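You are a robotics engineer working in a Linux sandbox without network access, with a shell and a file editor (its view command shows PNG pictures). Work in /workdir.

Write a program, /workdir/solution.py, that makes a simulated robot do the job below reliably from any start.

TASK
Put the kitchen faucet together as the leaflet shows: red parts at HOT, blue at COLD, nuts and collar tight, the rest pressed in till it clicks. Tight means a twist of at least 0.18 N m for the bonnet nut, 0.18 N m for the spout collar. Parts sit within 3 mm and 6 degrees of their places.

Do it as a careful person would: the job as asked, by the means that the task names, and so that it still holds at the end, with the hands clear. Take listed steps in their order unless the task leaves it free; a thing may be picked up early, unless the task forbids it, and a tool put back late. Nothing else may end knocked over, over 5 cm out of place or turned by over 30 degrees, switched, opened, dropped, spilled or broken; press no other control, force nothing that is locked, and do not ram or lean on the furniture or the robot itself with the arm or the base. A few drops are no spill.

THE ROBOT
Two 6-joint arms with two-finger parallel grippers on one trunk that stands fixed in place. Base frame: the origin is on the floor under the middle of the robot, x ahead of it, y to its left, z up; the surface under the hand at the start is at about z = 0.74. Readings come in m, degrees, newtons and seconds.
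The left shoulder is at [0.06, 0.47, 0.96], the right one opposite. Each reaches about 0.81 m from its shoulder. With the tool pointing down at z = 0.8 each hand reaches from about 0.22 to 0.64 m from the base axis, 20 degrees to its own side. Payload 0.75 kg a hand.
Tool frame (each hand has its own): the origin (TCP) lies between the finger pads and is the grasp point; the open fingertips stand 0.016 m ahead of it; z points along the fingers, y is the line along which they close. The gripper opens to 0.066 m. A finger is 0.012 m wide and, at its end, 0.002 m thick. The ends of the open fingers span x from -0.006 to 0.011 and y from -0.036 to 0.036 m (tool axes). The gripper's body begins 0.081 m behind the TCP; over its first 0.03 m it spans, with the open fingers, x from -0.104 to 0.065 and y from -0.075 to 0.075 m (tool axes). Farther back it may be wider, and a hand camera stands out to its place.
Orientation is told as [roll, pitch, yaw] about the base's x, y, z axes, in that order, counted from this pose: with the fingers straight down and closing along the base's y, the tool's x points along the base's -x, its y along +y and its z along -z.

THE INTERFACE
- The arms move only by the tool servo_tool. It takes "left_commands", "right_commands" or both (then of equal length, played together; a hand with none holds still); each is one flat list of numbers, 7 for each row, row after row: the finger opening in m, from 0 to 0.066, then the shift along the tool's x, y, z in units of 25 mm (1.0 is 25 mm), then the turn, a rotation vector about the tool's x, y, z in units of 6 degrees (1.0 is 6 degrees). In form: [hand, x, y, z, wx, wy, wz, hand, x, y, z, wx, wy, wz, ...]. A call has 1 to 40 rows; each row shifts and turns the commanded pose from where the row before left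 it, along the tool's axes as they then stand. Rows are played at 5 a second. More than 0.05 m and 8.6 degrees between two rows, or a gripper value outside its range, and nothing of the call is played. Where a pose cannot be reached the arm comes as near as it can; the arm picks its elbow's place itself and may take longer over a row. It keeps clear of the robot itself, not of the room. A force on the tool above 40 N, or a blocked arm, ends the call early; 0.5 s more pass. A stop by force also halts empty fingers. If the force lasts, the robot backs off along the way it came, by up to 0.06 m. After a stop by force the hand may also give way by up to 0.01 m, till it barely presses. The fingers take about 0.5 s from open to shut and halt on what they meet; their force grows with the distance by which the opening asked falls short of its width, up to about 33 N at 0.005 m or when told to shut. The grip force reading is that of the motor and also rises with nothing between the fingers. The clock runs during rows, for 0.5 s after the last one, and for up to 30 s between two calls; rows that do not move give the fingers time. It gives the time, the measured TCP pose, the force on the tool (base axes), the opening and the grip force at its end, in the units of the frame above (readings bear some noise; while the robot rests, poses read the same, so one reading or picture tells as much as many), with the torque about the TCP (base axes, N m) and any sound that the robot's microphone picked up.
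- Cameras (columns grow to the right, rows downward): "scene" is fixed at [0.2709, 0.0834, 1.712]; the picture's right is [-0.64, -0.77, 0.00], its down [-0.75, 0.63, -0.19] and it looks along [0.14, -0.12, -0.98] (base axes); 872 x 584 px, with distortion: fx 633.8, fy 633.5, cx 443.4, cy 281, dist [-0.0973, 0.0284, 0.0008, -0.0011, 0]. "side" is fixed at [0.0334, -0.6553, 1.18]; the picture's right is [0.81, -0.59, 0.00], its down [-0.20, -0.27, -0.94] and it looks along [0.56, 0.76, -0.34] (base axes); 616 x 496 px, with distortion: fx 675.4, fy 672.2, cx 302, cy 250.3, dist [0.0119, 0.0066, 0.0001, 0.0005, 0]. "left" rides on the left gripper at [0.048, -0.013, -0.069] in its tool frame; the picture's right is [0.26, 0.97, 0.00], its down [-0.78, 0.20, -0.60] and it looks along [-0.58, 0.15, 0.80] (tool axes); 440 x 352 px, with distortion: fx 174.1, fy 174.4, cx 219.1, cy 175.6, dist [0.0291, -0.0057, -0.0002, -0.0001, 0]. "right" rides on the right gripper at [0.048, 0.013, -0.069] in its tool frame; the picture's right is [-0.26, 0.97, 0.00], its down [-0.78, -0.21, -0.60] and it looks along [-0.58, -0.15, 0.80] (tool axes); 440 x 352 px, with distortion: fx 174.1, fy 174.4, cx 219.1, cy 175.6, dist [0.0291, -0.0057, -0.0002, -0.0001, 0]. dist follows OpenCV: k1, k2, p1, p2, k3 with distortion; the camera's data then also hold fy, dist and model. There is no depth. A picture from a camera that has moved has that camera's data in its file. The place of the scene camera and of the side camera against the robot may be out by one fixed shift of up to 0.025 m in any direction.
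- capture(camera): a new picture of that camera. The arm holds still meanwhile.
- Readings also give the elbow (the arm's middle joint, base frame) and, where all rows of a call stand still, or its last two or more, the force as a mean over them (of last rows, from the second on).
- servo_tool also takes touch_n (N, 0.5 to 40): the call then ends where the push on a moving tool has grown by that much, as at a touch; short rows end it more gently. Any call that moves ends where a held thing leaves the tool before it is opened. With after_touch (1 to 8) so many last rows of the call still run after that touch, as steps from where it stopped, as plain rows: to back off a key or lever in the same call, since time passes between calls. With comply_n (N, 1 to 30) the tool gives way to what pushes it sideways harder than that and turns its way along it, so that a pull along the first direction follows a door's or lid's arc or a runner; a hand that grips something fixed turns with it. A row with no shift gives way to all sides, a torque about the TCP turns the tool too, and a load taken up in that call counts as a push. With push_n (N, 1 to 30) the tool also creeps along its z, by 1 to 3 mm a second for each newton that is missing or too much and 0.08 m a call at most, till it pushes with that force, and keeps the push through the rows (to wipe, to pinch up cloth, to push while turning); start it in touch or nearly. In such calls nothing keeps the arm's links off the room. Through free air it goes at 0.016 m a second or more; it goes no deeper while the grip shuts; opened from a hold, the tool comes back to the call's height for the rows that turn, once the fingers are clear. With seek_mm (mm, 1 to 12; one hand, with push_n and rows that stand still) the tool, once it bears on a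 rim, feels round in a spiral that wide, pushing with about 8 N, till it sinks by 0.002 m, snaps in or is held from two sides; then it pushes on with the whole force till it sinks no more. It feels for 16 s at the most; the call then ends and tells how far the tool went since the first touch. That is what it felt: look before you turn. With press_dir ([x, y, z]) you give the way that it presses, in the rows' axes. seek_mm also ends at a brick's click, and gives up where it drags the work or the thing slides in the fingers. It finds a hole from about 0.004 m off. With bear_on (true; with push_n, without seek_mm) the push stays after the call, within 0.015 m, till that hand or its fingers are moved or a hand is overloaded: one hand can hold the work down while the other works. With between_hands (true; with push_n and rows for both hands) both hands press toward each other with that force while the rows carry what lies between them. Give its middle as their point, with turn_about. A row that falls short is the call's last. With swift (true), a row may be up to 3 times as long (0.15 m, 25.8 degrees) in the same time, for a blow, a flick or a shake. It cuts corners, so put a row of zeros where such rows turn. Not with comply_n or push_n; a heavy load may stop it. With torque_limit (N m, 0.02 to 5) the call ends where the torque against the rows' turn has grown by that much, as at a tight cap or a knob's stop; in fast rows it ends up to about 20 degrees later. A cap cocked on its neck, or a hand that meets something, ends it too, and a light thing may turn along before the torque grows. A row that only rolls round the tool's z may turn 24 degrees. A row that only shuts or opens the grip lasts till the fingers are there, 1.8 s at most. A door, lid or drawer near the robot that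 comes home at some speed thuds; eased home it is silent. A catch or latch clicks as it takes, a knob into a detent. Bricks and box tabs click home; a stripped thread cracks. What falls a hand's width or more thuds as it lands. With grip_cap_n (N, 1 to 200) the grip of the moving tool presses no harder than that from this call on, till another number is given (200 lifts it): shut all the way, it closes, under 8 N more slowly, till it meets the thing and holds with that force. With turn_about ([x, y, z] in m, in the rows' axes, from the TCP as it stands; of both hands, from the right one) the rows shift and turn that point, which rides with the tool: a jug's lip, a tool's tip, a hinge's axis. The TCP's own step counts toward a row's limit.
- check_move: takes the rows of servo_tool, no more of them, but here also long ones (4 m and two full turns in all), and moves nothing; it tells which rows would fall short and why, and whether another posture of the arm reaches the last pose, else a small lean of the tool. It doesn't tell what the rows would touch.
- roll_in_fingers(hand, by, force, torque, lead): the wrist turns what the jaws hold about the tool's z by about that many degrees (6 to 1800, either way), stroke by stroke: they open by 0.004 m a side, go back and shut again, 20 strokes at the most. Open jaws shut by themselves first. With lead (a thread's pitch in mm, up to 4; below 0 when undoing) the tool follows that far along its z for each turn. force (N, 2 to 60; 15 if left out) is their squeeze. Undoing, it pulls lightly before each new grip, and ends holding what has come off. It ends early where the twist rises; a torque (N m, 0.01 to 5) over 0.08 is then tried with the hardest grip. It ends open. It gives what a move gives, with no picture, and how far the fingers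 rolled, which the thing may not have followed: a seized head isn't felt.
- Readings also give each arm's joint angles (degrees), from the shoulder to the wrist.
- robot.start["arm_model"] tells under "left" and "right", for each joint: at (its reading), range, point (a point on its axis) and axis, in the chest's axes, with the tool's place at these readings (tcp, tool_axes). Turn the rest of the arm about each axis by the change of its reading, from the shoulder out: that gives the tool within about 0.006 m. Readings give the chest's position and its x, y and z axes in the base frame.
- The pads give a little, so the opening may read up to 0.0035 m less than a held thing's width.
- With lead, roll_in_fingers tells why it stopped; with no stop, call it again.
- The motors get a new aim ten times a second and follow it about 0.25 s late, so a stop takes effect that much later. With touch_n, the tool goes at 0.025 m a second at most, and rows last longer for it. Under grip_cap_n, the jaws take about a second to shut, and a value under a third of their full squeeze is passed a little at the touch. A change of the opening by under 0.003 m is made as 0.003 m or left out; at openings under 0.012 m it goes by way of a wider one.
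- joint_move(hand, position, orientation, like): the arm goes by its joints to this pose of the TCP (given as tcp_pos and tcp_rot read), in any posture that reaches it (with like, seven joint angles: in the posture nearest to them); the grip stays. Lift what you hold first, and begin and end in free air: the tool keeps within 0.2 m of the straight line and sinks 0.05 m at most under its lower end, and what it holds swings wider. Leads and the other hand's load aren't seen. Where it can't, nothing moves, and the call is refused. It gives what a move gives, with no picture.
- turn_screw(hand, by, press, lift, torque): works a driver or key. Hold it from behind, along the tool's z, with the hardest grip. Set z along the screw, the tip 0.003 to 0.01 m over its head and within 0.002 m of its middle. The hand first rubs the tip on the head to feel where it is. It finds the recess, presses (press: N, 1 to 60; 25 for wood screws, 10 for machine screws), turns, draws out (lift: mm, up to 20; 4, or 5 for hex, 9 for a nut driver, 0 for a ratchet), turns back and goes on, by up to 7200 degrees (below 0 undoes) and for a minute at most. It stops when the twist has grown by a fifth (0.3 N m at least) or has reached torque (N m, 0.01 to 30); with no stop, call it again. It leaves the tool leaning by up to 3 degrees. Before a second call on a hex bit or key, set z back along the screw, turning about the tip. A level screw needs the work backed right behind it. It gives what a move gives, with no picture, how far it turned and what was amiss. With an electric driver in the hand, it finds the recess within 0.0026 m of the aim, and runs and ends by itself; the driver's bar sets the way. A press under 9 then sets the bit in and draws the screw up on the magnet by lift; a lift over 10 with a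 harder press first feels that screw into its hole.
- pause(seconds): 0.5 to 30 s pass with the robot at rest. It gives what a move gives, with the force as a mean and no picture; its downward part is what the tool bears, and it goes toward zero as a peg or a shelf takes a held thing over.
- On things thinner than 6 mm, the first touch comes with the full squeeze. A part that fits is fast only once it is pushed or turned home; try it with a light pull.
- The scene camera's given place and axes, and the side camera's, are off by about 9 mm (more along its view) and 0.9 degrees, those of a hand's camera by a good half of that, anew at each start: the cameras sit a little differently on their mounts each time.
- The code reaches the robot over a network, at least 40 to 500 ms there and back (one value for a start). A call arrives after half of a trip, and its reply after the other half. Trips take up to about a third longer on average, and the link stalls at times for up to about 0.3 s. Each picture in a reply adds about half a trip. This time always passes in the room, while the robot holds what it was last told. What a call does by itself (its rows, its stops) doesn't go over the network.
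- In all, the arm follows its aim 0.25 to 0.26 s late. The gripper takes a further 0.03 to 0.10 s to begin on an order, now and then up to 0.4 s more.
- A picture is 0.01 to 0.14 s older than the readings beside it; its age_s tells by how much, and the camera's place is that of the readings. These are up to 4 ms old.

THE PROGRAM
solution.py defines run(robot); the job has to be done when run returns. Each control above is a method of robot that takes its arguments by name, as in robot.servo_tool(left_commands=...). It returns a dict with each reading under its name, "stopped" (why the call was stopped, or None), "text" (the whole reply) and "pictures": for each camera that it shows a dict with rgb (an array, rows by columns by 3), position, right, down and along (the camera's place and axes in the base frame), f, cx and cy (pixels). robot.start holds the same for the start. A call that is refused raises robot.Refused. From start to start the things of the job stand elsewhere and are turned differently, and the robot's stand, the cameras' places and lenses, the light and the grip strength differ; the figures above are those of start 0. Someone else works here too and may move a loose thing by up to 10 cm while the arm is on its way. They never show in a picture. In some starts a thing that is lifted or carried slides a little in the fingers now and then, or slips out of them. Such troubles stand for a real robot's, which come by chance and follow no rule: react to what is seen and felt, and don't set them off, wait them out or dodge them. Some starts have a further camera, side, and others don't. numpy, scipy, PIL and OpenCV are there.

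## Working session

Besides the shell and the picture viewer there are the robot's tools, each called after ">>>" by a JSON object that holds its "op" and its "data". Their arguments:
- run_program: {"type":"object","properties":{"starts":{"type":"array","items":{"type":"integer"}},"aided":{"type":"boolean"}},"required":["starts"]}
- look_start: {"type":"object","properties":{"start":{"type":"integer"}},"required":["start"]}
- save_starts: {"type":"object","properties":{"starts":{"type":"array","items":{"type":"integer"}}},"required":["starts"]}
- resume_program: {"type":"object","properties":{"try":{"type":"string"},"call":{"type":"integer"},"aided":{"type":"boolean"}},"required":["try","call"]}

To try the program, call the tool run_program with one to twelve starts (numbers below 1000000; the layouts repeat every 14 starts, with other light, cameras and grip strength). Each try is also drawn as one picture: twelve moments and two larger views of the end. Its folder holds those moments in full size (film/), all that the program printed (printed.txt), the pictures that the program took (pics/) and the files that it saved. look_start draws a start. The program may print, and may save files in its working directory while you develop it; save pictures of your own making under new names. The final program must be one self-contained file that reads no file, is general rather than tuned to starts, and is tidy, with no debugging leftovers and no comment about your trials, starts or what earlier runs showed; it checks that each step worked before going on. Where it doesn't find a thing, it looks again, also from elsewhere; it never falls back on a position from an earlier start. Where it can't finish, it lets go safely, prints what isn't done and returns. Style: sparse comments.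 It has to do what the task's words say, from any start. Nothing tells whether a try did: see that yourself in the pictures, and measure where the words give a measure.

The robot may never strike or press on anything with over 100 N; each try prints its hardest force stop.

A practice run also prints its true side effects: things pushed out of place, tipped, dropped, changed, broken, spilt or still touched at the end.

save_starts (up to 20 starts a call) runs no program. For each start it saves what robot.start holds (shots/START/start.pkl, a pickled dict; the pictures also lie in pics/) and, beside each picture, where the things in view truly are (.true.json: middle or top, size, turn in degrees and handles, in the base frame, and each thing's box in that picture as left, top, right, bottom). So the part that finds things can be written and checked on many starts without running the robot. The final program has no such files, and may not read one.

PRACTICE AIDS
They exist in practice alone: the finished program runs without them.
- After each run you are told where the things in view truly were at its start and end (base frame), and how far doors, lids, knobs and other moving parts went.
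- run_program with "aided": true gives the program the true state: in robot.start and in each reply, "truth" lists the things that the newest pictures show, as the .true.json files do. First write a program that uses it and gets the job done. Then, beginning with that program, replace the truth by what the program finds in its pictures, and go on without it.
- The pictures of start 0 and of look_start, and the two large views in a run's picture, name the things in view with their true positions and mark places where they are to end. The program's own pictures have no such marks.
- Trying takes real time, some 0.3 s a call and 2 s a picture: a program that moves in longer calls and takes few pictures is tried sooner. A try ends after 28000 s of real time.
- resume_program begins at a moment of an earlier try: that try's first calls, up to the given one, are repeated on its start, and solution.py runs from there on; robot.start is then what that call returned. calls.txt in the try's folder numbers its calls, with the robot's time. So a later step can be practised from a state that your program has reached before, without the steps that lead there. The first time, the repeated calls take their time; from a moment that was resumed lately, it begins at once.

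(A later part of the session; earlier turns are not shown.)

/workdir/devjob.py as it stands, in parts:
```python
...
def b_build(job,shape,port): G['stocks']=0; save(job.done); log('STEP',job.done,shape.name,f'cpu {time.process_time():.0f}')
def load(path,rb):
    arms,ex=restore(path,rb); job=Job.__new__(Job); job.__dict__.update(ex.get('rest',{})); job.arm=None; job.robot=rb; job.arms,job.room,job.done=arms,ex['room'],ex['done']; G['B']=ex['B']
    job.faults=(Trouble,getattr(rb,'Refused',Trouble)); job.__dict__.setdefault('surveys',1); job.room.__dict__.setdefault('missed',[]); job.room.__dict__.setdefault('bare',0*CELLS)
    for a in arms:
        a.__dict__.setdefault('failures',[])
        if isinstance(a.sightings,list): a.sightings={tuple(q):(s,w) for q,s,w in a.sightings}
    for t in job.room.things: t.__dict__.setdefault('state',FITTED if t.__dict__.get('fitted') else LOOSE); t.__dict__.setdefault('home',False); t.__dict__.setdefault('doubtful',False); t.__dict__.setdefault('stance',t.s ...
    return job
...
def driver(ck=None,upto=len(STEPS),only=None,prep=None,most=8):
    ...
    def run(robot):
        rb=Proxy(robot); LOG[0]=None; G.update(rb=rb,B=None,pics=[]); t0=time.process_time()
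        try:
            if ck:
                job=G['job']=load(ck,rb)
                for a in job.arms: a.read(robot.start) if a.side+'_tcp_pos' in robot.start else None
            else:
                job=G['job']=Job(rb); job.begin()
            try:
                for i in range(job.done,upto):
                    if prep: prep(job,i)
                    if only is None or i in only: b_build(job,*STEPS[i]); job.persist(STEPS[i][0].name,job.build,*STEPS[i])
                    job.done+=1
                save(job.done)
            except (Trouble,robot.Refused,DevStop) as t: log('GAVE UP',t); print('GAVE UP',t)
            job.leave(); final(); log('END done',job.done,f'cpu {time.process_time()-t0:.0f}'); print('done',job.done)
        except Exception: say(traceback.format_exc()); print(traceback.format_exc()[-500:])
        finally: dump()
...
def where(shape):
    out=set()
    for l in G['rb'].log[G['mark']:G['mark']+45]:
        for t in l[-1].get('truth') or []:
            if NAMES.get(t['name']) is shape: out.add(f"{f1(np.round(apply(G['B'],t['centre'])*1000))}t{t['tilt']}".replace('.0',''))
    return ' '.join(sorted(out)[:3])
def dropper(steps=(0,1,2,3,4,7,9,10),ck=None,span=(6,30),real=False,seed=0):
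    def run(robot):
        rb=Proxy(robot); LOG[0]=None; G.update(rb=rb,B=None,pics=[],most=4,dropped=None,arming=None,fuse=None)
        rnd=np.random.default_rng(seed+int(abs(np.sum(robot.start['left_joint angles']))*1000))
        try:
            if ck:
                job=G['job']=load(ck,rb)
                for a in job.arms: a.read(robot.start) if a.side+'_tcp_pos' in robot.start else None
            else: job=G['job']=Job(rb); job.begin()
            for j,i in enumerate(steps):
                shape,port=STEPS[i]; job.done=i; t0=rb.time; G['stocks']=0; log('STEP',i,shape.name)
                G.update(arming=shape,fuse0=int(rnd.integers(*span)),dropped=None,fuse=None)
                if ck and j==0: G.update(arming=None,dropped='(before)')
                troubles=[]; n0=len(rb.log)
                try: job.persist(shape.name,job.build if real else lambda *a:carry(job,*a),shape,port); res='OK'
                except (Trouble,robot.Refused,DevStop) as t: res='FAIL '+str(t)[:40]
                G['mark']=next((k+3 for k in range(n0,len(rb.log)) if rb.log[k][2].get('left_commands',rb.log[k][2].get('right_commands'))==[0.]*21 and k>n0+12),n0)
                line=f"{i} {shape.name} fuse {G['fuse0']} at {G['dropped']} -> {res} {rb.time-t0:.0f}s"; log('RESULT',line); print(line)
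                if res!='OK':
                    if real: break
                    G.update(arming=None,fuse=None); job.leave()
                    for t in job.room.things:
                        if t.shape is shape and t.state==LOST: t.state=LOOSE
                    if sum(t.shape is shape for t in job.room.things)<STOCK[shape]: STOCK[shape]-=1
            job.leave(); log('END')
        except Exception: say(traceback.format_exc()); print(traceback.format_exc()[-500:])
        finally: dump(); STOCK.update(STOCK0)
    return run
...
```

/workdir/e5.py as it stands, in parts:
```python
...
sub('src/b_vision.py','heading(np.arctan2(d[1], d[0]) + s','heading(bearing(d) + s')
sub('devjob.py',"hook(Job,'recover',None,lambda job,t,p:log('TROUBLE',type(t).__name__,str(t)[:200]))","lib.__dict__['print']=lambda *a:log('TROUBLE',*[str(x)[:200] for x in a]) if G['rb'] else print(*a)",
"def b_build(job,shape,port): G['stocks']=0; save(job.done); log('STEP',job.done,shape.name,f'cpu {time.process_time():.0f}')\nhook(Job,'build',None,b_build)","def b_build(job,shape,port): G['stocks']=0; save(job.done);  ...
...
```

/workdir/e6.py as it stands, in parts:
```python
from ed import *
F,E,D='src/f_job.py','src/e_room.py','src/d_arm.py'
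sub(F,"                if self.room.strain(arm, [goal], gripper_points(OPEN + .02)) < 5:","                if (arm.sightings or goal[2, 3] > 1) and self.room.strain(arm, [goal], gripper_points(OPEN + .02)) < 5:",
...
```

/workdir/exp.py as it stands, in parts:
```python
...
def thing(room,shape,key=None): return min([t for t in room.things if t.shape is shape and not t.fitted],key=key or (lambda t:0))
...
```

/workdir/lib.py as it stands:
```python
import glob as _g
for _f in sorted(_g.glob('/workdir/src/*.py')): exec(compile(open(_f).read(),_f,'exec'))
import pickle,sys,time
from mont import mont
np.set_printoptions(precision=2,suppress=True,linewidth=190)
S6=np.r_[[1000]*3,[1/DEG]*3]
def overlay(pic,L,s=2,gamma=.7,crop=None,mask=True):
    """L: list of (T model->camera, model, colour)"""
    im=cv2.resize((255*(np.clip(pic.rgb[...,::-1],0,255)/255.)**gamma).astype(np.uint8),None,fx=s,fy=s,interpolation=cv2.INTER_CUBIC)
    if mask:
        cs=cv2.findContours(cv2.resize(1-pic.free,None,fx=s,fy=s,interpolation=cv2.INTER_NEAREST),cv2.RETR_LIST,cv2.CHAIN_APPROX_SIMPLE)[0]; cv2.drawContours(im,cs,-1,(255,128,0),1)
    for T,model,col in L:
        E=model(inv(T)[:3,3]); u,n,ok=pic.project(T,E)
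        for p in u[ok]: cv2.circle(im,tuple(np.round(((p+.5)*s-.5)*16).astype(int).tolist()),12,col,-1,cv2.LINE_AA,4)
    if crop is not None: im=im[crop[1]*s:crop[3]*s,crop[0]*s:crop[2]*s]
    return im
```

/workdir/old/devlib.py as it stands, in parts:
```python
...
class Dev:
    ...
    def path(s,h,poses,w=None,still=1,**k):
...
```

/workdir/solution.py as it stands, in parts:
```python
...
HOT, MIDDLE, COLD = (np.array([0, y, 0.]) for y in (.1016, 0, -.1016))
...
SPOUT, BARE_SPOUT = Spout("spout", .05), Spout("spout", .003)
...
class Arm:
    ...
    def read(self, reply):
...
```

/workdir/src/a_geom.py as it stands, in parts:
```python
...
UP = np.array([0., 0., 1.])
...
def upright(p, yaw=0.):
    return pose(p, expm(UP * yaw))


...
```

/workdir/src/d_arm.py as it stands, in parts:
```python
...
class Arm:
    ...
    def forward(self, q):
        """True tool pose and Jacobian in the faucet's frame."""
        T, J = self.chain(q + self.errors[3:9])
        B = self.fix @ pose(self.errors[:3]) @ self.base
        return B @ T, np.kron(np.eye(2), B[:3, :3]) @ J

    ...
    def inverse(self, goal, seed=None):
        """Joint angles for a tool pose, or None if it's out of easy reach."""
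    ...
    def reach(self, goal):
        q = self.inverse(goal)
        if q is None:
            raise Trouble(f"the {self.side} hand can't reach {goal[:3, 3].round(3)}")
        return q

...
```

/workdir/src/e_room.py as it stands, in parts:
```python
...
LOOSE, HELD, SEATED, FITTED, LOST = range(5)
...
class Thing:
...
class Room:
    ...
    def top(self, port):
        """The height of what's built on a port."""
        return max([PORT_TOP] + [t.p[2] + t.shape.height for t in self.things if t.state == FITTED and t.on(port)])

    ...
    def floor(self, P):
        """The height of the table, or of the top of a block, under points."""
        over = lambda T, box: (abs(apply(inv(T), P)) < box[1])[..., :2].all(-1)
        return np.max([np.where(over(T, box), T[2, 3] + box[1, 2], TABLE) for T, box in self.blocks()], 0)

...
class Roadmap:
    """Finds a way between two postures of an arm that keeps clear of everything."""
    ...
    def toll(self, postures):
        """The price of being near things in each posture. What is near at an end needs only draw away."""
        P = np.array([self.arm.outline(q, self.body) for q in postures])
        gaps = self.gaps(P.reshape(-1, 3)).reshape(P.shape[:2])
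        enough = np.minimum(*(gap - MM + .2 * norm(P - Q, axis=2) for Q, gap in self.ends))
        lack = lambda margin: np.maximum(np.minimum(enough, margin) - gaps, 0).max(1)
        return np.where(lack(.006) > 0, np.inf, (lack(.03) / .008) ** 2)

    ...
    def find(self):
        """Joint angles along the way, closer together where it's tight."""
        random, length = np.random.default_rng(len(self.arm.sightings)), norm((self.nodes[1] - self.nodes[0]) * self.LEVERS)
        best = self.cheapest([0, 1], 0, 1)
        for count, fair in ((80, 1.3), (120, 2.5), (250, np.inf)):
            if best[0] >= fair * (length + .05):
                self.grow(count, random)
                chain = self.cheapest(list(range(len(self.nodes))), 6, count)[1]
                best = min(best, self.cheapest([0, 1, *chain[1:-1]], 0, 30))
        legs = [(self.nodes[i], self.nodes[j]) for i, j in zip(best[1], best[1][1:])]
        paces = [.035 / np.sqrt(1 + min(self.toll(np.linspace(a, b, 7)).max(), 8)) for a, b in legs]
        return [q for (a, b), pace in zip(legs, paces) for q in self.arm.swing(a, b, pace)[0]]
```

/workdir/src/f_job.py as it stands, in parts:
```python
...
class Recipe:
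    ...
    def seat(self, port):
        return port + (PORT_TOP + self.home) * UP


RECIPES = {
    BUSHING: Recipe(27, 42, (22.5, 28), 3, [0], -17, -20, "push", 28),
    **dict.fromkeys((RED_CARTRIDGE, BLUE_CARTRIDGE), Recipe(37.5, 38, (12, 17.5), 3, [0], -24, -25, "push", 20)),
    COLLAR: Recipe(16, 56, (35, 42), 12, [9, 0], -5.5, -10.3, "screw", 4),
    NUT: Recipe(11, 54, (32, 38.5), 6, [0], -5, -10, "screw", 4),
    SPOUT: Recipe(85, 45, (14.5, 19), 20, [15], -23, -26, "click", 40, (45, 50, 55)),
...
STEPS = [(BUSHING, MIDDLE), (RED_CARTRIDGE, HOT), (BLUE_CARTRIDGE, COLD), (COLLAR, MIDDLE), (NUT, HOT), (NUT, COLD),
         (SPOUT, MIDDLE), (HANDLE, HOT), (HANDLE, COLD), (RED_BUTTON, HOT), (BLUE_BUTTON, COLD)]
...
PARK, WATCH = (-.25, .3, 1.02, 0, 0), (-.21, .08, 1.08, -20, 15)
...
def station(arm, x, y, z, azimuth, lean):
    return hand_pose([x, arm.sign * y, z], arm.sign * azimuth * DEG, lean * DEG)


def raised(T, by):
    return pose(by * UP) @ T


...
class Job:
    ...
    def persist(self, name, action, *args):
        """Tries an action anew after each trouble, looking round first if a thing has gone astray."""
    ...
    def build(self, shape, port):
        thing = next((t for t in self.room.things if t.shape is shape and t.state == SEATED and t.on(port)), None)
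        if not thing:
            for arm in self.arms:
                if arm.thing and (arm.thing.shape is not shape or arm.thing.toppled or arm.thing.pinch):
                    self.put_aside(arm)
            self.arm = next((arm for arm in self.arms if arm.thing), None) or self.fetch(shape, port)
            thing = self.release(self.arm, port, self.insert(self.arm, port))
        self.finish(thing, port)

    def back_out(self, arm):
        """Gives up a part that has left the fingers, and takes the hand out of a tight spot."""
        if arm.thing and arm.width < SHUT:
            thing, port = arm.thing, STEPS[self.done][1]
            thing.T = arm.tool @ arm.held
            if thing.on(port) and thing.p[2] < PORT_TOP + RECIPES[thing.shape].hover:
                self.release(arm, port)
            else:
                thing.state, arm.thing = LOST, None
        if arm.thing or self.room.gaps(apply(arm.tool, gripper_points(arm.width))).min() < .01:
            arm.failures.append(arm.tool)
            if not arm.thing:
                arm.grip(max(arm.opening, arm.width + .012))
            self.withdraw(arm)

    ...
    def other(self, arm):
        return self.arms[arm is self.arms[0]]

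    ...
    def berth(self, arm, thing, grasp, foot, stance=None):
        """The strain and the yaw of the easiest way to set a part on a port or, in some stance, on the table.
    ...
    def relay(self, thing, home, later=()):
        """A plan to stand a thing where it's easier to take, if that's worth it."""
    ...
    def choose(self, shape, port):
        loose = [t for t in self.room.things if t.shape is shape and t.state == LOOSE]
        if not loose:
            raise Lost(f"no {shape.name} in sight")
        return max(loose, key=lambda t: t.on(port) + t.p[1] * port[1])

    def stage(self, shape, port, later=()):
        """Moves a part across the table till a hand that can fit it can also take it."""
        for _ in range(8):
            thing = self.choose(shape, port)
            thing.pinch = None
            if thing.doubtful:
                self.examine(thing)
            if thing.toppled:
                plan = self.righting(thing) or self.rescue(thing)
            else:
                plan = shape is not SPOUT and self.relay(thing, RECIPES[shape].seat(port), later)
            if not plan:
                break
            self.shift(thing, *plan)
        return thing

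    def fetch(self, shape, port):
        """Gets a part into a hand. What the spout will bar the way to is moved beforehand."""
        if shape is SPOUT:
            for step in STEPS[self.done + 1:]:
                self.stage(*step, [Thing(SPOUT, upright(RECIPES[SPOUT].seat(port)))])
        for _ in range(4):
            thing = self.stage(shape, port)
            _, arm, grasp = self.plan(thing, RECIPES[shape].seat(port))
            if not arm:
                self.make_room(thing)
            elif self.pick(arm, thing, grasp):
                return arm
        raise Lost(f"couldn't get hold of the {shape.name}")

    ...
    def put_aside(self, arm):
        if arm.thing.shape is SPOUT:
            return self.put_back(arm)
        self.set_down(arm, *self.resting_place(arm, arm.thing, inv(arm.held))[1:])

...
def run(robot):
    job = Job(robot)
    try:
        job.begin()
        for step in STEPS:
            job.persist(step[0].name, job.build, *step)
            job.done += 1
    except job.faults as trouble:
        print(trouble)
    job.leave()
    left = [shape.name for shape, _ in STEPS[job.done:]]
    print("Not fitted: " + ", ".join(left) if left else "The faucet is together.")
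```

View /workdir/runs/064_start320/film.png

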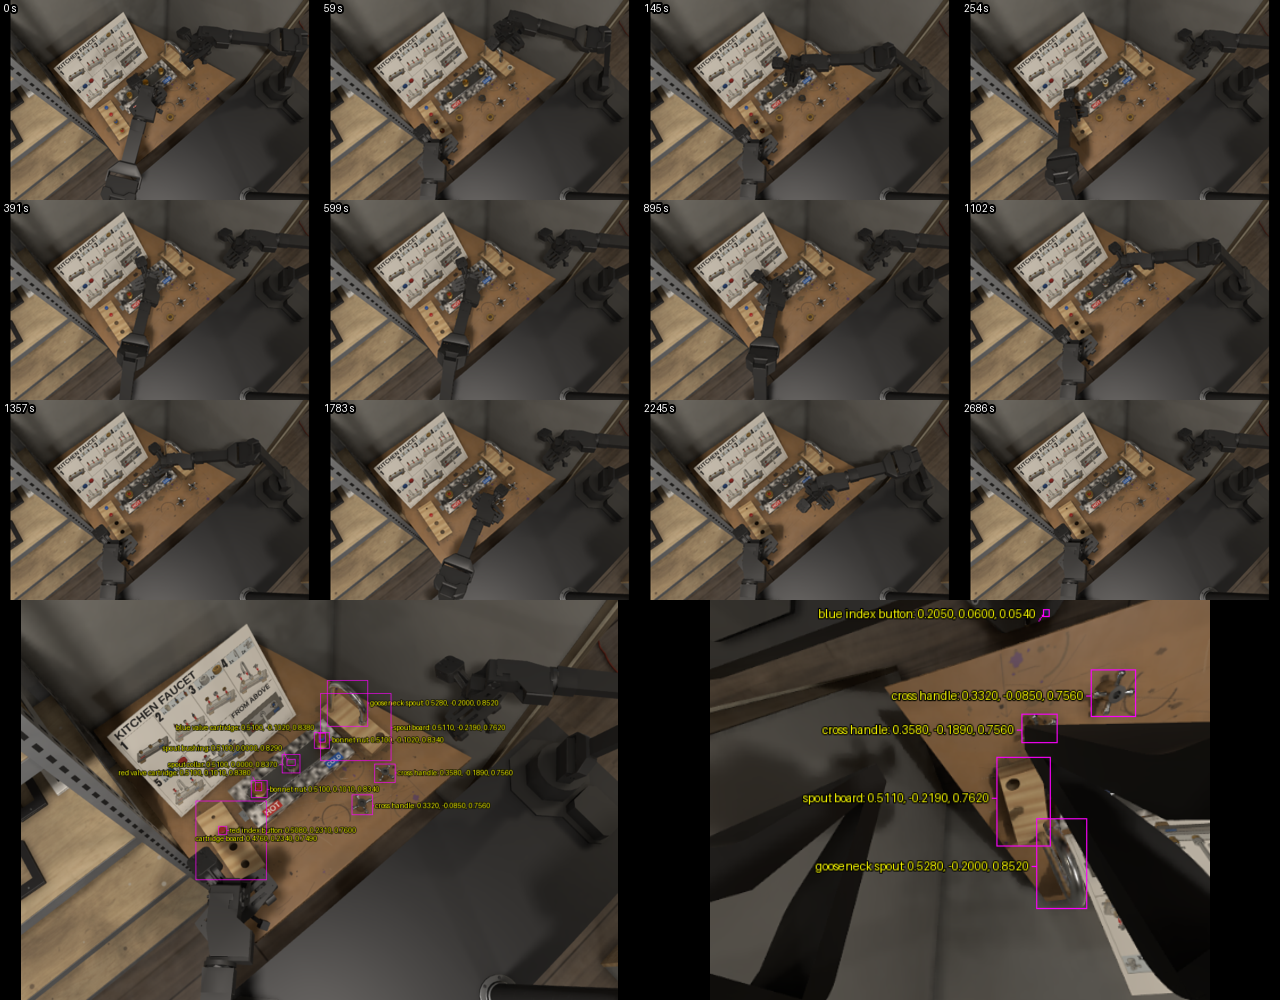

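```bash
cd /workdir && wc -l runs/064_start320/calls.txt; grep -n "left the tool" runs/064_start320/calls.txt | cut -c1-250; head -5 runs/064_start320/calls.txt | cut -c1-300; for d in runs/0{45,56,64}_start*; do echo "$d: $(grep -c 'left the tool' $d/printed.txt) | $(grep 'left the tool\|has left' $d/printed.txt | cut -c1-45 | tr '\n' ';') | $(tail -1 $d/printed.txt | cut -c1-50)"; done
```

```text
1170 runs/064_start320/calls.txt
1 1.7 s joint_move
2 3.2 s joint_move
3 4.8 s joint_move
4 6.2 s joint_move
5 9.3 s servo_tool
runs/045_start200: 0 |  | The faucet is together.
runs/045_start201: 1 | red cartridge: stopped in row 5 (left hand): ; | Not fitted: red cartridge, blue cartridge, spout c
runs/045_start202: 0 |  | The faucet is together.
runs/045_start203: 0 |  | The faucet is together.
runs/045_start204: 1 | cross handle: stopped in row 5 (right hand): ; | The faucet is together.
runs/045_start205: 1 | spout collar: stopped in row 10 (left hand): ; | Not fitted: spout collar, bonnet nut, bonnet nut, 
runs/045_start206: 1 | red cartridge: stopped in row 4 (left hand): ; | Not fitted: red cartridge, blue cartridge, spout c
runs/045_start207: 0 |  | The faucet is together.
runs/045_start208: 0 |  | The faucet is together.
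runs/045_start209: 0 |  | The faucet is together.
runs/045_start210: 0 |  | The faucet is together.
runs/045_start211: 0 |  | The faucet is together.
runs/056_start300: 0 |  | The faucet is together.
runs/056_start301: 0 |  | The faucet is together.
runs/056_start302: 0 |  | The faucet is together.
runs/056_start303: 0 |  | Not fitted: spout, cross handle, cross handle, red
runs/056_start304: 0 |  | The faucet is together.
runs/056_start305: 1 | blue cartridge: stopped in row 9 (right hand); | Not fitted: blue cartridge, spout collar, bonnet n
runs/056_start306: 0 |  | The faucet is together.
runs/056_start307: 0 |  | The faucet is together.
runs/056_start308: 3 | bonnet nut: stopped in row 4 (right hand): th;spout: stopped in row 7 (right hand): the hel;cross handle: stopped in row 5 (right hand): ; | The faucet is together.
runs/056_start309: 0 |  | The faucet is together.
runs/056_start310: 0 |  | The faucet is together.
runs/056_start311: 0 |  | The faucet is together.
runs/064_start320: 2 | bonnet nut: stopped in row 5 (left hand): the;spout: stopped in row 9 (left hand): the held; | Not fitted: spout, cross handle, cross handle, red
runs/064_start321: 1 | spout collar: stopped in row 4 (left hand): t; | The faucet is together.
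runs/064_start322: 0 |  | The faucet is together.
runs/064_start323: 0 |  | The faucet is together.
runs/064_start324: 0 |  | The faucet is together.
runs/064_start325: 0 |  | The faucet is together.
runs/064_start326: 0 |  | The faucet is together.
runs/064_start327: 0 |  | The faucet is together.
runs/064_start328: 1 | bonnet nut: stopped in row 6 (right hand): th; | The faucet is together.
runs/064_start329: 2 | blue cartridge: stopped in row 8 (left hand):;cross handle: stopped in row 5 (left hand): t; | The faucet is together.
runs/064_start330: 0 |  | The faucet is together.
runs/064_start331: 0 |  | The faucet is together.
```

```bash
cd /workdir && cat > t130.py <<'E'
import json,glob,os,numpy as np,sys
run=sys.argv[1]; t0,t1=float(sys.argv[2]),float(sys.argv[3])
calls=[l.split() for l in open(f'runs/{run}/calls.txt') if l[0].isdigit()]
caps=[c for c in calls if c[3]=='capture']
F=sorted((f for f in glob.glob(f'runs/{run}/pics/*.json') if not os.path.basename(f).startswith('000') and 'true' not in f),key=lambda f:int(os.path.basename(f).split('_')[0]))
print(len(caps),len(F))
for c in calls:
    if t0<float(c[1])<t1:
        s=''
        if c[3]=='capture':
            f=F[caps.index(c)]; j=json.load(open(f)); j=j.get('camera',j); s=os.path.basename(f)+' '+str(np.round(j['position'],3))+' '+str(np.round(j['along'],2))
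        print(*c,s)
E
python t130.py 064_start320 1130 1300
```

```text
267 267
588 1130.5 s servo_tool 
589 1132.1 s servo_tool 
590 1133.6 s servo_tool 
591 1135.5 s servo_tool 
592 1137.1 s servo_tool 
593 1138.6 s servo_tool 
594 1140.2 s servo_tool 
595 1142.1 s servo_tool 
596 1143.6 s servo_tool 
597 1145.2 s servo_tool 
598 1146.7 s servo_tool 
599 1148.7 s servo_tool 
600 1150.3 s servo_tool 
601 1151.9 s servo_tool 
602 1153.4 s servo_tool 
603 1155.6 s servo_tool 
604 1157.1 s servo_tool 
605 1158.6 s servo_tool 
606 1160.3 s servo_tool 
607 1162.3 s servo_tool 
608 1164.0 s servo_tool 
609 1165.5 s servo_tool 
610 1167.1 s servo_tool 
611 1169.0 s servo_tool 
612 1170.6 s servo_tool 
613 1172.1 s servo_tool 
614 1173.9 s servo_tool 
615 1176.0 s servo_tool 
616 1177.6 s servo_tool 
617 1179.1 s servo_tool 
618 1180.7 s servo_tool 
619 1182.6 s servo_tool 
620 1184.1 s servo_tool 
621 1185.7 s servo_tool 
622 1187.2 s servo_tool 
623 1189.4 s servo_tool 
624 1190.9 s servo_tool 
625 1192.5 s servo_tool 
626 1194.0 s servo_tool 
627 1196.0 s servo_tool 
628 1197.5 s servo_tool 
629 1199.1 s servo_tool 
630 1200.6 s servo_tool 
631 1202.5 s servo_tool 
632 1204.0 s servo_tool 
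633 1205.8 s servo_tool 
634 1207.3 s servo_tool 
635 1209.3 s servo_tool 
636 1210.8 s servo_tool 
637 1212.8 s servo_tool 
638 1214.3 s servo_tool 
639 1216.2 s servo_tool 
640 1217.8 s servo_tool 
641 1219.3 s servo_tool 
642 1221.1 s servo_tool 
643 1223.2 s servo_tool 
644 1224.8 s servo_tool 
645 1226.6 s servo_tool 
646 1228.2 s servo_tool 
647 1230.1 s servo_tool 
648 1231.6 s servo_tool 
649 1233.2 s servo_tool 
650 1234.8 s servo_tool 
651 1235.9 s servo_tool 
652 1237.0 s servo_tool 
653 1239.0 s servo_tool 
654 1241.0 s servo_tool 
655 1242.5 s servo_tool 
656 1244.1 s servo_tool 
657 1246.1 s servo_tool 
658 1247.6 s servo_tool 
659 1249.2 s servo_tool 
660 1250.7 s servo_tool 
661 1252.7 s servo_tool 
662 1254.2 s servo_tool 
663 1255.8 s servo_tool 
664 1257.3 s servo_tool 
665 1259.5 s servo_tool 
666 1261.0 s servo_tool 
667 1262.6 s servo_tool 
668 1264.1 s servo_tool 
669 1266.0 s servo_tool 
670 1267.6 s servo_tool 
671 1269.1 s servo_tool 
672 1270.7 s servo_tool 
673 1272.6 s servo_tool 
674 1274.1 s servo_tool 
675 1275.7 s servo_tool 
676 1277.2 s servo_tool 
677 1279.1 s servo_tool 
678 1280.7 s servo_tool 
679 1282.2 s servo_tool 
680 1283.8 s servo_tool 
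681 1285.8 s servo_tool 
682 1287.3 s servo_tool 
683 1288.8 s servo_tool 
684 1290.4 s servo_tool 
685 1292.3 s servo_tool 
686 1293.8 s servo_tool 
687 1295.4 s servo_tool 
688 1296.9 s servo_tool 
689 1298.8 s servo_tool 
```

```bash
cd /workdir && python t130.py 064_start320 1340 1450 | grep -v "servo_tool $" | head -40; python t130.py 064_start320 1370 1425 | cut -c1-30 | tr '\n' ';'; cat mont.py
```

```text
267 267
267 267;732 1370.3 s servo_tool ;733 1372.2 s servo_tool ;734 1373.8 s servo_tool ;735 1375.5 s servo_tool ;736 1377.1 s servo_tool ;737 1379.0 s servo_tool ;738 1380.6 s servo_tool ;739 1382.1 s servo_tool ;740 1383.7 s servo_tool ;741 1385.6 s servo_tool ;742 1387.2 s servo_tool ;743 1388.7 s servo_tool ;744 1390.3 s servo_tool ;745 1392.4 s servo_tool ;746 1393.9 s servo_tool ;747 1395.5 s servo_tool ;748 1397.0 s servo_tool ;749 1399.0 s servo_tool ;750 1400.5 s servo_tool ;751 1402.0 s servo_tool ;752 1403.6 s servo_tool ;753 1405.6 s servo_tool ;754 1407.1 s servo_tool ;755 1408.8 s servo_tool ;756 1410.4 s servo_tool ;757 1412.5 s servo_tool ;758 1414.1 s servo_tool ;759 1415.7 s servo_tool ;760 1417.3 s servo_tool ;761 1418.5 s servo_tool ;762 1420.6 s servo_tool ;763 1422.2 s servo_tool ;764 1423.8 s servo_tool ;import cv2, numpy as np, sys
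def mont(files,out='v/a.png',cols=3,s=1.0,crop=None,label=True):
    ims=[]
    for f in files:
        im=cv2.imread(f) if isinstance(f,str) else f
        if crop: im=im[crop[1]:crop[3],crop[0]:crop[2]]
        im=cv2.resize(im,None,fx=s,fy=s,interpolation=cv2.INTER_CUBIC if s>1 else cv2.INTER_AREA)
        if label and isinstance(f,str): cv2.putText(im,f.split('/')[-1][:-4],(3,14),0,0.5,(0,255,0),1)
        ims.append(im)
    H=max(i.shape[0] for i in ims); W=max(i.shape[1] for i in ims)
    cols=min(cols,len(ims)); rows=(len(ims)+cols-1)//cols
    c=np.zeros((rows*H,cols*W,3),np.uint8)
    for j,im in enumerate(ims): c[(j//cols)*H:(j//cols)*H+im.shape[0],(j%cols)*W:(j%cols)*W+im.shape[1]]=im
    cv2.imwrite(out,c)
if __name__=='__main__':
    mont(sys.argv[3:],cols=int(sys.argv[1]),s=float(sys.argv[2]))
def grid(f,s=2,crop=None,step=20,gamma=0.7):
    im=cv2.imread(f) if isinstance(f,str) else f
    x0,y0,x1,y1=crop or (0,0,im.shape[1],im.shape[0])
    im=(255*(im[y0:y1,x0:x1]/255.)**gamma).astype(np.uint8)
    im=cv2.resize(im,None,fx=s,fy=s,interpolation=cv2.INTER_CUBIC)
    for x in range(-(-x0//step)*step,x1,step):
        X=int((x-x0+.5)*s); cv2.putText(im,str(x),(X-10,12),0,0.35,(0,255,0),1)
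        for y in range(-(-y0//step)*step,y1,step): cv2.circle(im,(X,int((y-y0+.5)*s)),1,(0,255,0),-1)
    for y in range(-(-y0//step)*step,y1,step): cv2.putText(im,str(y),(0,int((y-y0+.5)*s)+4),0,0.35,(0,255,0),1)
    return im
```

```bash
cd /workdir && python t130.py 064_start320 1425 1560 | awk '{ if ($4=="servo_tool") printf "%s:%s ",$1,$2; else print "\n"$0}' | grep -v '^$' | head -50 | cut -c1-200
```

```text
267 267
765:1425.3 766:1427.2 767:1428.8 768:1430.3 769:1431.9 770:1433.8 771:1435.4 772:1436.9 773:1438.5 774:1440.6 775:1442.1 776:1443.7 777:1445.2 778:1447.3 779:1448.9 780:1450.4 781:1452.5 
782 1452.8 s capture 840_right.json [ 0.438 -0.054  0.922] [ 0.73 -0.44 -0.52]
783:1463.3 784:1467.8 
785 1468.0 s capture 843_left.json [0.513 0.25  0.872] [ 0.5  -0.31 -0.81]
786:1469.6 
787 1469.8 s capture 845_left.json [0.514 0.25  0.863] [ 0.5  -0.31 -0.81]
788:1472.3 789:1473.5 790:1474.7 791:1475.8 792:1477.0 
793 1477.3 s capture 851_left.json [0.515 0.249 0.846] [ 0.5  -0.32 -0.8 ]
794:1478.7 795:1479.9 796:1482.4 797:1483.8 798:1485.5 799:1487.4 
800 1487.7 s capture 858_left.json [0.514 0.249 0.889] [ 0.5  -0.31 -0.81]
801:1491.5 
802 1492.4 s joint_move 
803:1494.0 804:1496.3 805:1498.9 
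806 1499.1 s capture 864_left.json [0.325 0.1   1.104] [ 0.64 -0.15 -0.76]
807:1503.7 
808 1503.9 s capture 866_left.json [0.445 0.228 1.099] [ 0.02 -0.59 -0.81]
809:1510.7 
810 1511.0 s capture 869_left.json [0.401 0.078 1.1  ] [ 0.36  0.48 -0.8 ]
811:1514.6 
812 1514.8 s capture 871_left.json [0.253 0.154 1.01 ] [ 0.59 -0.06 -0.81]
813:1518.8 
814 1519.0 s capture 873_left.json [0.31  0.077 0.991] [ 0.13 -0.57 -0.81]
815:1524.4 
816 1524.6 s capture 875_left.json [ 0.298 -0.006  1.   ] [ 0.5   0.32 -0.81]
817:1529.0 
818 1529.3 s capture 877_left.json [0.404 0.088 0.991] [ 0.55 -0.46 -0.7 ]
819:1531.2 
820 1531.5 s capture 879_left.json [0.465 0.073 0.956] [ 0.54 -0.73 -0.42]
821:1536.8 822:1540.2 
823 1540.5 s capture 882_right.json [ 0.33  -0.099  1.1  ] [ 0.66  0.14 -0.74]
824:1545.1 
825 1545.3 s capture 884_right.json [ 0.452 -0.226  1.097] [ 0.01  0.55 -0.84]
826:1552.1 
827 1552.3 s capture 886_right.json [ 0.402 -0.077  1.096] [ 0.4  -0.5  -0.77]
828:1555.9 
829 1556.1 s capture 888_right.json [ 0.256 -0.157  1.006] [ 0.61  0.07 -0.79]
```

```bash
cd /workdir && for d in runs/053_* runs/064_*; do echo $d $(stat -c %y $d/calls.txt | cut -c12-19) $(wc -l < $d/calls.txt) $(ls $d/pics | wc -l); done; grep -h RESULT runs/053_*/out.txt | cut -c1-140; cat stub.sh; cat dev.py | head -70; nproc
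```

```text
runs/053_start220 00:00:00 1372 1056
runs/053_start221 00:00:00 986 698
runs/053_start222 00:00:00 1007 794
runs/053_start223 00:00:00 1086 876
runs/064_start320 00:00:00 1170 542
runs/064_start321 00:00:00 904 300
runs/064_start322 00:00:00 947 294
runs/064_start323 00:00:00 825 274
runs/064_start324 00:00:00 1018 294
runs/064_start325 00:00:00 884 282
runs/064_start326 00:00:00 813 258
runs/064_start327 00:00:00 955 322
runs/064_start328 00:00:00 915 314
runs/064_start329 00:00:00 1023 384
runs/064_start330 00:00:00 842 278
runs/064_start331 00:00:00 930 296
273 t789 RESULT 0 spout bushing fuse 10 at [-25.8 -309.8 808.2] -> FAIL dev: enough surveys 703s
463 t1382 RESULT 1 red cartridge fuse 11 at [-25.0 155.8 846.5] -> FAIL dev: enough surveys 558s
521 t1515 RESULT 2 blue cartridge fuse 26 at [-193.6 -36.7 754.8] -> OK 98s
707 t2000 RESULT 3 spout collar fuse 22 at [-188.1 75.8 820.5] -> OK 485s
848 t2369 RESULT 4 bonnet nut fuse 11 at [-127.8 120.5 771.6] -> OK 369s
1017 t2786 RESULT 7 cross handle fuse 13 at [-116.2 -79.4 777.0] -> OK 417s
1159 t3130 RESULT 9 red button fuse 7 at [27.4 250.6 792.5] -> OK 344s
1371 t3786 RESULT 10 blue button fuse 14 at [41.5 186.2 833.5] -> FAIL dev: enough surveys 656s
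244 t603 RESULT 0 spout bushing fuse 22 at [-130.4 -63.4 840.5] -> OK 521s
418 t1025 RESULT 1 red cartridge fuse 16 at [-203.8 75.0 828.5] -> OK 423s
584 t1417 RESULT 2 blue cartridge fuse 9 at [-46.2 194.7 813.4] -> OK 392s
613 t1469 RESULT 3 spout collar fuse 29 at None -> OK 52s
639 t1512 RESULT 4 bonnet nut fuse 23 at None -> OK 44s
734 t1712 RESULT 7 cross handle fuse 22 at [-125.5 -96.4 743.1] -> OK 199s
760 t1754 RESULT 9 red button fuse 27 at None -> OK 43s
985 t2403 RESULT 10 blue button fuse 19 at [-200.1 -121.4 815.8] -> FAIL dev: enough surveys 648s
255 t789 RESULT 0 spout bushing fuse 21 at [-39.5 -153.6 938.4] -> FAIL dev: enough surveys 703s
466 t1446 RESULT 1 red cartridge fuse 10 at [-68.6 169.3 838.9] -> FAIL dev: enough surveys 622s
541 t1600 RESULT 2 blue cartridge fuse 23 at [-126.0 53.5 752.3] -> OK 119s
575 t1657 RESULT 3 spout collar fuse 22 at None -> OK 57s
597 t1696 RESULT 4 bonnet nut fuse 20 at None -> OK 39s
624 t1740 RESULT 7 cross handle fuse 27 at None -> OK 44s
852 t2423 RESULT 9 red button fuse 13 at [0.1 105.9 896.8] -> FAIL dev: enough surveys 683s
1006 t2856 RESULT 10 blue button fuse 21 at [-168.2 -57.0 780.8] -> OK 398s
261 t716 RESULT 0 spout bushing fuse 22 at [-48.1 -204.9 935.2] -> FAIL dev: enough surveys 638s
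438 t1161 RESULT 1 red cartridge fuse 16 at [-226.5 81.8 788.0] -> OK 410s
630 t1693 RESULT 2 blue cartridge fuse 9 at [-96.3 225.9 828.1] -> FAIL dev: enough surveys 532s
654 t1764 RESULT 3 spout collar fuse 29 at None -> OK 37s
674 t1796 RESULT 4 bonnet nut fuse 23 at None -> OK 33s
887 t2377 RESULT 7 cross handle fuse 22 at [1.7 101.1 888.1] -> FAIL dev: enough surveys 581s
907 t2441 RESULT 9 red button fuse 27 at None -> OK 30s
1085 t2842 RESULT 10 blue button fuse 19 at [-128.4 -52.2 753.0] -> OK 400s
#!/bin/sh
cd /workdir && printf "import sys; sys.path.insert(0,'/workdir')\nfrom devjob import *\nrun=${2:-driver}($1)\n" > solution.py
from lib import *
import os,traceback
class Proxy:
    def __init__(s,robot): s._r=robot; s.start=robot.start; s.Refused=robot.Refused; s.n=0; s.log=[]; s.truth=robot.start.get('truth'); s.time=0
    def __getattr__(s,name):
        def f(**k):
            s.n+=1
            r=getattr(s._r,name)(**k)
            if r.get('truth'): s.truth=r['truth']
            s.time=r.get('time',s.time)
            s.log.append((s.n,name,k,{a:b for a,b in r.items() if a not in('pictures',)}))
            return r
        return f
LOG=[None]
def say(*a):
    if LOG[0] is None: LOG[0]=open('out.txt','w')
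    print(*a,file=LOG[0],flush=True)
def extras(r): return {k:str(v)[:110] for k,v in r.items() if not k.startswith(('left_','right_','chest','text','truth','pictures','time','stops so','stopped in')) and 'joints allow' not in k and v is not None}
def show(a,tag='',goal=None):
    T=a.tool; say(a.robot.n,f't{a.robot.time:.0f}',tag,a.side[0],'p',(T[:3,3]*1000).round(1) if goal is None else (a.miss(goal)*S6).round(1),'F',a.force.round(1),'M',a.torque.round(2),'w',round(a.width*1000,1),a.squeeze,'lag',np.degrees(a.q-a.aim).round(1),extras(a.reply) or '')
SHAPES={k:v for k,v in globals().items() if isinstance(v,(Part,Board))}
SHAPES.update({f'{k}{s.tilt/DEG:.0f}'+'b'*(i==2 and v is HANDLE):s for k,v in list(SHAPES.items()) for i,s in enumerate(STANCES.get(v,[])) if s is not v})
SHAPES.update({f'{k}{n}{i}':s for k,v in list(SHAPES.items()) for n,D in (('L',LEANINGS),('B',BRINKS)) for i,s in enumerate(D.get(v,[]))})
SHAPES['HELD_SPOUT']=BARE_SPOUT
class P(pickle.Pickler):
    def persistent_id(s,o): return next((k for k,v in SHAPES.items() if v is o),None)
class U(pickle.Unpickler):
    def persistent_load(s,k): return SHAPES[k]
    def find_class(s,m,n):
        if n in('Proxy','Robot') or m=='__main__': return type('Stub',(),{})
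        return super().find_class(m,n)
def checkpoint(name,arms,**extra):
    rb=arms[0].robot
    P(open(f'ck_{name}.pkl','wb')).dump((rb.n,[{k:v for k,v in a.__dict__.items() if k!='robot'} for a in arms],extra)); say('CHECKPOINT',name,rb.n)
def restore(path,rb):
    n,ds,extra=U(open(path,'rb')).load(); rb.n=n; arms=[]
    for d in ds: a=Arm.__new__(Arm); a.__dict__.update(d); a.robot=rb; arms.append(a); a.__dict__.setdefault('load',np.zeros(6))
    return arms,extra
SHOTS=[]
def keep(pic,a,tag,**k): SHOTS.append(dict(tag=tag,side=a.side if a else None,pic=slim(pic),tool=a.tool if a else None,eye=a.eye if a else None,w=a.width if a else None,truth=a.robot.truth if a else None,**k))
def slim(pic): d=dict(pic.__dict__); d.pop('known',0); d['rgb']=d['rgb'].astype(np.float16); d['free']=d['free'].copy(); return d
def fat(d): p=Picture.__new__(Picture); p.__dict__.update(d); p.rgb=p.rgb.astype(np.float32); return p
def shots(run):
    S=pickle.load(open(f'/workdir/runs/{run}/shots.pkl','rb'))
    for s in S: s['pic']=fat(s['pic'])
    return S
def harness(f):
    def run(robot):
        rb=Proxy(robot); LOG[0]=None; SHOTS.clear()
        try: f(rb)
        except Exception: say(traceback.format_exc()); print(traceback.format_exc()[-600:])
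        finally: pickle.dump(SHOTS,open('shots.pkl','wb')); pickle.dump(rb.log,open('log.pkl','wb'))
    return run
2
```

```bash
cd /workdir && ls runs/043_* -d | head -20; ls runs/043_start97; cat lib.py; cat > t131.py <<'E'
from devjob import *
import glob,sys
class RB: n=0; Refused=Trouble
rows=[]
for d in sorted(glob.glob('runs/043_*'))[:int(sys.argv[1])]:
    out=[]
    for i in (0,1,2,3,4,5,7,8,9,10):
        f=f'{d}/ck_{i}.pkl'
        if not os.path.exists(f): continue
        job=load(f,RB()); shape,port=STEPS[i]; r=RECIPES[shape]
        for a in job.arms: a.q=a.inverse(station(a,*PARK))
        try: th=job.choose(shape,port)
        except Trouble: continue
        plan=job.relay(th,r.seat(port)) if i in (2,) else None
        if plan:
            arm,grasp,spot,st=plan; yaw=job.berth(arm,th,grasp,spot,st)[1]; end=upright(spot+.03*UP,yaw)
        else:
            _,arm,grasp=job.plan(th,r.seat(port))
            if not arm: continue
            yaw=job.berth(arm,th,grasp,r.seat(port))[1]; end=upright(port+(job.room.top(port)+.018)*UP,yaw)
        arm.q=arm.inverse(raised(th.T@grasp,.04)); arm.thing,arm.held,th.state=th,inv(grasp),HELD; arm.width=r.widths.mean()
        t=time.process_time(); rm=Roadmap(job.room,arm,arm.reach(end@grasp),arm.width,job.other(arm)); path=rm.find(); t=time.process_time()-t
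        if not path: out.append(f'{i}:none'); continue
        F=np.array([(arm.forward(q)[0]@arm.held)[:3,3] for q in path]); over=F[:,2].max()-max(F[0,2],F[-1,2])
        L=norm(np.diff(F,axis=0),axis=1); h=F[1:,2]-job.room.floor(F[1:])
        rows.append((i,over,(h*L).sum()/L.sum(),L.sum(),len(path),t,rm.toll(path).max(),F[:,0].min())); out.append(f'{i}:{over*1000:.0f}/{rows[-1][2]*1000:.0f}/{L.sum()*100:.0f}')
    print(d[-8:],*out,flush=True)
R=np.array(rows); print('mean over, height, length, rows, cpu, toll, minx',R[:,1:].mean(0).round(3))
for i in sorted(set(R[:,0])): print(int(i),R[R[:,0]==i,1:].mean(0).round(3))
E
python t131.py 6
```

```text
runs/043_start100
runs/043_start101
runs/043_start102
runs/043_start103
runs/043_start104
runs/043_start105
runs/043_start106
runs/043_start107
runs/043_start108
runs/043_start97
runs/043_start98
runs/043_start99
calls.txt
ck_0.pkl
ck_1.pkl
ck_10.pkl
ck_11.pkl
ck_2.pkl
ck_3.pkl
ck_4.pkl
ck_5.pkl
ck_6.pkl
ck_7.pkl
ck_8.pkl
ck_9.pkl
film
film.png
log.pkl
moves.pkl
out.txt
pics
pics.pkl
printed.txt
solution.py
import glob as _g
for _f in sorted(_g.glob('/workdir/src/*.py')): exec(compile(open(_f).read(),_f,'exec'))
import pickle,sys,time
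from mont import mont
np.set_printoptions(precision=2,suppress=True,linewidth=190)
S6=np.r_[[1000]*3,[1/DEG]*3]
def overlay(pic,L,s=2,gamma=.7,crop=None,mask=True):
    """L: list of (T model->camera, model, colour)"""
    im=cv2.resize((255*(np.clip(pic.rgb[...,::-1],0,255)/255.)**gamma).astype(np.uint8),None,fx=s,fy=s,interpolation=cv2.INTER_CUBIC)
    if mask:
        cs=cv2.findContours(cv2.resize(1-pic.free,None,fx=s,fy=s,interpolation=cv2.INTER_NEAREST),cv2.RETR_LIST,cv2.CHAIN_APPROX_SIMPLE)[0]; cv2.drawContours(im,cs,-1,(255,128,0),1)
    for T,model,col in L:
        E=model(inv(T)[:3,3]); u,n,ok=pic.project(T,E)
        for p in u[ok]: cv2.circle(im,tuple(np.round(((p+.5)*s-.5)*16).astype(int).tolist()),12,col,-1,cv2.LINE_AA,4)
    if crop is not None: im=im[crop[1]*s:crop[3]*s,crop[0]*s:crop[2]*s]
    return im
start100 0:53/100/32 1:0/63/18 2:30/63/37 3:26/82/24 4:22/83/28 5:21/86/34 7:9/114/24 8:0/75/22 9:2/96/19 10:48/143/36
start101 0:53/110/37 1:7/77/18 2:30/56/28
start102 0:53/113/40 1:0/63/19 2:30/54/38 3:21/97/25 4:23/94/27 5:82/123/39 7:68/138/33 8:11/91/26 9:29/101/23 10:2/102/28
start103 0:46/107/35 1:0/56/18 2:15/48/32 3:0/90/24 4:21/88/32 5:25/94/36 7:15/116/29 8:0/74/24 9:5/101/19 10:22/132/31
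start104 0:53/105/40 1:0/60/18 2:39/58/32 3:6/69/18 4:51/105/34 5:19/89/32 7:23/117/27 8:22/80/24 9:1/114/21 10:18/131/30
start105 0:53/109/35 1:8/82/22 2:50/66/29 3:13/80/24 4:11/87/19 5:0/86/26 7:12/100/34 8:16/103/25 9:0/99/19 10:5/113/32
mean over, height, length, rows, cpu, toll, minx [ 0.02  0.09  0.28 16.68  1.    0.56 -0.15]
0 [ 0.05  0.11  0.37 21.33  1.26  0.56 -0.13]
1 [ 0.    0.07  0.19 11.    1.03  0.23 -0.09]
2 [ 0.03  0.06  0.33 20.    0.99  1.24 -0.21]
3 [ 0.01  0.08  0.23 14.2   0.87  0.47 -0.15]
4 [ 0.03  0.09  0.28 15.6   1.06  0.03 -0.16]
5 [ 0.03  0.1   0.33 17.    0.78  0.49 -0.19]
7 [ 0.03  0.12  0.29 23.    1.24  0.99 -0.17]
8 [ 0.01  0.09  0.24 15.6   1.09  0.3  -0.17]
9 [ 0.01  0.1   0.2  11.    0.78  0.53 -0.01]
10 [ 0.02  0.12  0.31 17.6   0.84  0.72 -0.22]
```

```bash
cd /workdir && cat ed.py && python - <<'E'
from ed import *
import re
p='src/e_room.py'; s=open(p).read()
s=s.replace('''        """Joint angles along the way, closer together where it's tight."""''','''        """Joint angles along the way, closer together where it's tight or a part is being carried."""''')
s=s.replace('''        paces = [.035 / np.sqrt(1 + min(self.toll(np.linspace(a, b, 7)).max(), 8)) for a, b in legs]
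''','''        paces = [.035 / np.sqrt(1 + min(self.toll(np.linspace(a, b, 7)).max(), 8)) for a, b in legs]
        paces = np.minimum(paces, .015 if self.arm.thing else np.inf)
''')
open(p,'w').write(s)
p='src/f_job.py'; s=open(p).read()
s=s.replace('''        if not thing:
            for arm in self.arms:
                if arm.thing and (arm.thing.shape is not shape or arm.thing.toppled or arm.thing.pinch):
                    self.put_aside(arm)
            self.arm =''','''        if not thing:
            self.free_hands(shape)
            self.arm =''')
s=s.replace('''    def back_out(self, arm):''','''    def free_hands(self, shape=None):
        """Puts down what the hands hold, but for a part of some shape that is ready to be fitted."""
        for arm in self.arms:
            if arm.thing and (arm.thing.shape is not shape or arm.thing.toppled or arm.thing.pinch):
                self.put_aside(arm)

    def back_out(self, arm):''')
s=s.replace('''        """Moves a part across the table till a hand that can fit it can also take it."""
''','''        """Moves a part across the table till a hand that can fit it can also take it."""
        self.free_hands()
''')
s=s.replace('''    def fetch(self, shape, port):
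        """Gets a part into a hand. What the spout will bar the way to is moved beforehand."""
        if shape is SPOUT:
            for step in STEPS[self.done + 1:]:
                self.stage(*step, [Thing(SPOUT, upright(RECIPES[SPOUT].seat(port)))])
''','''    def look_ahead(self):
        """Moves the parts that the spout will bar the way to. One that can't be had doesn't hold up the others."""
        for shape, port in STEPS[self.done + 1:]:
            with contextlib.suppress(Trouble):
                self.persist(shape.name, self.stage, shape, port, [Thing(SPOUT, upright(RECIPES[SPOUT].seat(MIDDLE)))])

    def fetch(self, shape, port):
        """Gets a part into a hand."""
''')
s=s.replace('''        for step in STEPS:
            job.persist(step[0].name, job.build, *step)
''','''        for shape, port in STEPS:
            if shape is SPOUT:
                job.look_ahead()
            job.persist(shape.name, job.build, shape, port)
''')
open(p,'w').write(s)
p='devjob.py'; s=open(p).read()
s=s.replace("b_build(job,*STEPS[i]); job.persist(","b_build(job,*STEPS[i]); STEPS[i][0] is SPOUT and job.look_ahead(); job.persist(")
s=s.replace("            for j,i in enumerate(steps):","            for j,i in enumerate(steps or (rnd.choice([0,0,3,7]),rnd.choice([1,2]),9,10)):")
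s=s.replace("""-> {res} {rb.time-t0:.0f}s\"""","""-> {res} {rb.time-t0:.0f}s {where(shape)[:60]}\"""")
s=s.replace("ck=None,span=(6,30),real=False,seed=0):","ck=None,span=(5,34),real=False,seed=0):").replace("G.update(rb=rb,B=None,pics=[],most=4,dropped=None","G.update(rb=rb,B=None,pics=[],most=3,dropped=None")
open(p,'w').write(s)
E
diff -r src old/src_064; ./stub.sh "None" dropper; cat solution.py
```

```text
def sub(f,*pairs):
    s=open(f).read()
    for a,b in zip(pairs[::2],pairs[1::2]):
        assert s.count(a)==1,(f,a,s.count(a)); s=s.replace(a,b)
    open(f,'w').write(s)
def between(f,a,b,new):
    s=open(f).read(); assert s.count(a)==1,(a,s.count(a)); i=s.index(a); j=s.index(b,i+1) if b else len(s); open(f,'w').write(s[:i]+new+s[j:])
diff -r src/e_room.py old/src_064/e_room.py
335c335
<         """Joint angles along the way, closer together where it's tight or a part is being carried."""
---
>         """Joint angles along the way, closer together where it's tight."""
345d344
<         paces = np.minimum(paces, .015 if self.arm.thing else np.inf)
diff -r src/f_job.py old/src_064/f_job.py
181c181,183
<             self.free_hands(shape)
---
>             for arm in self.arms:
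>                 if arm.thing and (arm.thing.shape is not shape or arm.thing.toppled or arm.thing.pinch):
>                     self.put_aside(arm)
186,191d187
<     def free_hands(self, shape=None):
<         """Puts down what the hands hold, but for a part of some shape that is ready to be fitted."""
<         for arm in self.arms:
<             if arm.thing and (arm.thing.shape is not shape or arm.thing.toppled or arm.thing.pinch):
<                 self.put_aside(arm)
< 
451d446
<         self.free_hands()
466,471d460
<     def look_ahead(self):
<         """Moves the parts that the spout will bar the way to. One that can't be had doesn't hold up the others."""
<         for shape, port in STEPS[self.done + 1:]:
<             with contextlib.suppress(Trouble):
<                 self.persist(shape.name, self.stage, shape, port, [Thing(SPOUT, upright(RECIPES[SPOUT].seat(MIDDLE)))])
< 
473c462,465
<         """Gets a part into a hand."""
---
>         """Gets a part into a hand. What the spout will bar the way to is moved beforehand."""
>         if shape is SPOUT:
>             for step in STEPS[self.done + 1:]:
>                 self.stage(*step, [Thing(SPOUT, upright(RECIPES[SPOUT].seat(port)))])
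747,750c739,740
<         for shape, port in STEPS:
<             if shape is SPOUT:
<                 job.look_ahead()
<             job.persist(shape.name, job.build, shape, port)
---
>         for step in STEPS:
>             job.persist(step[0].name, job.build, *step)
import sys; sys.path.insert(0,'/workdir')
from devjob import *
run=dropper(None)
```

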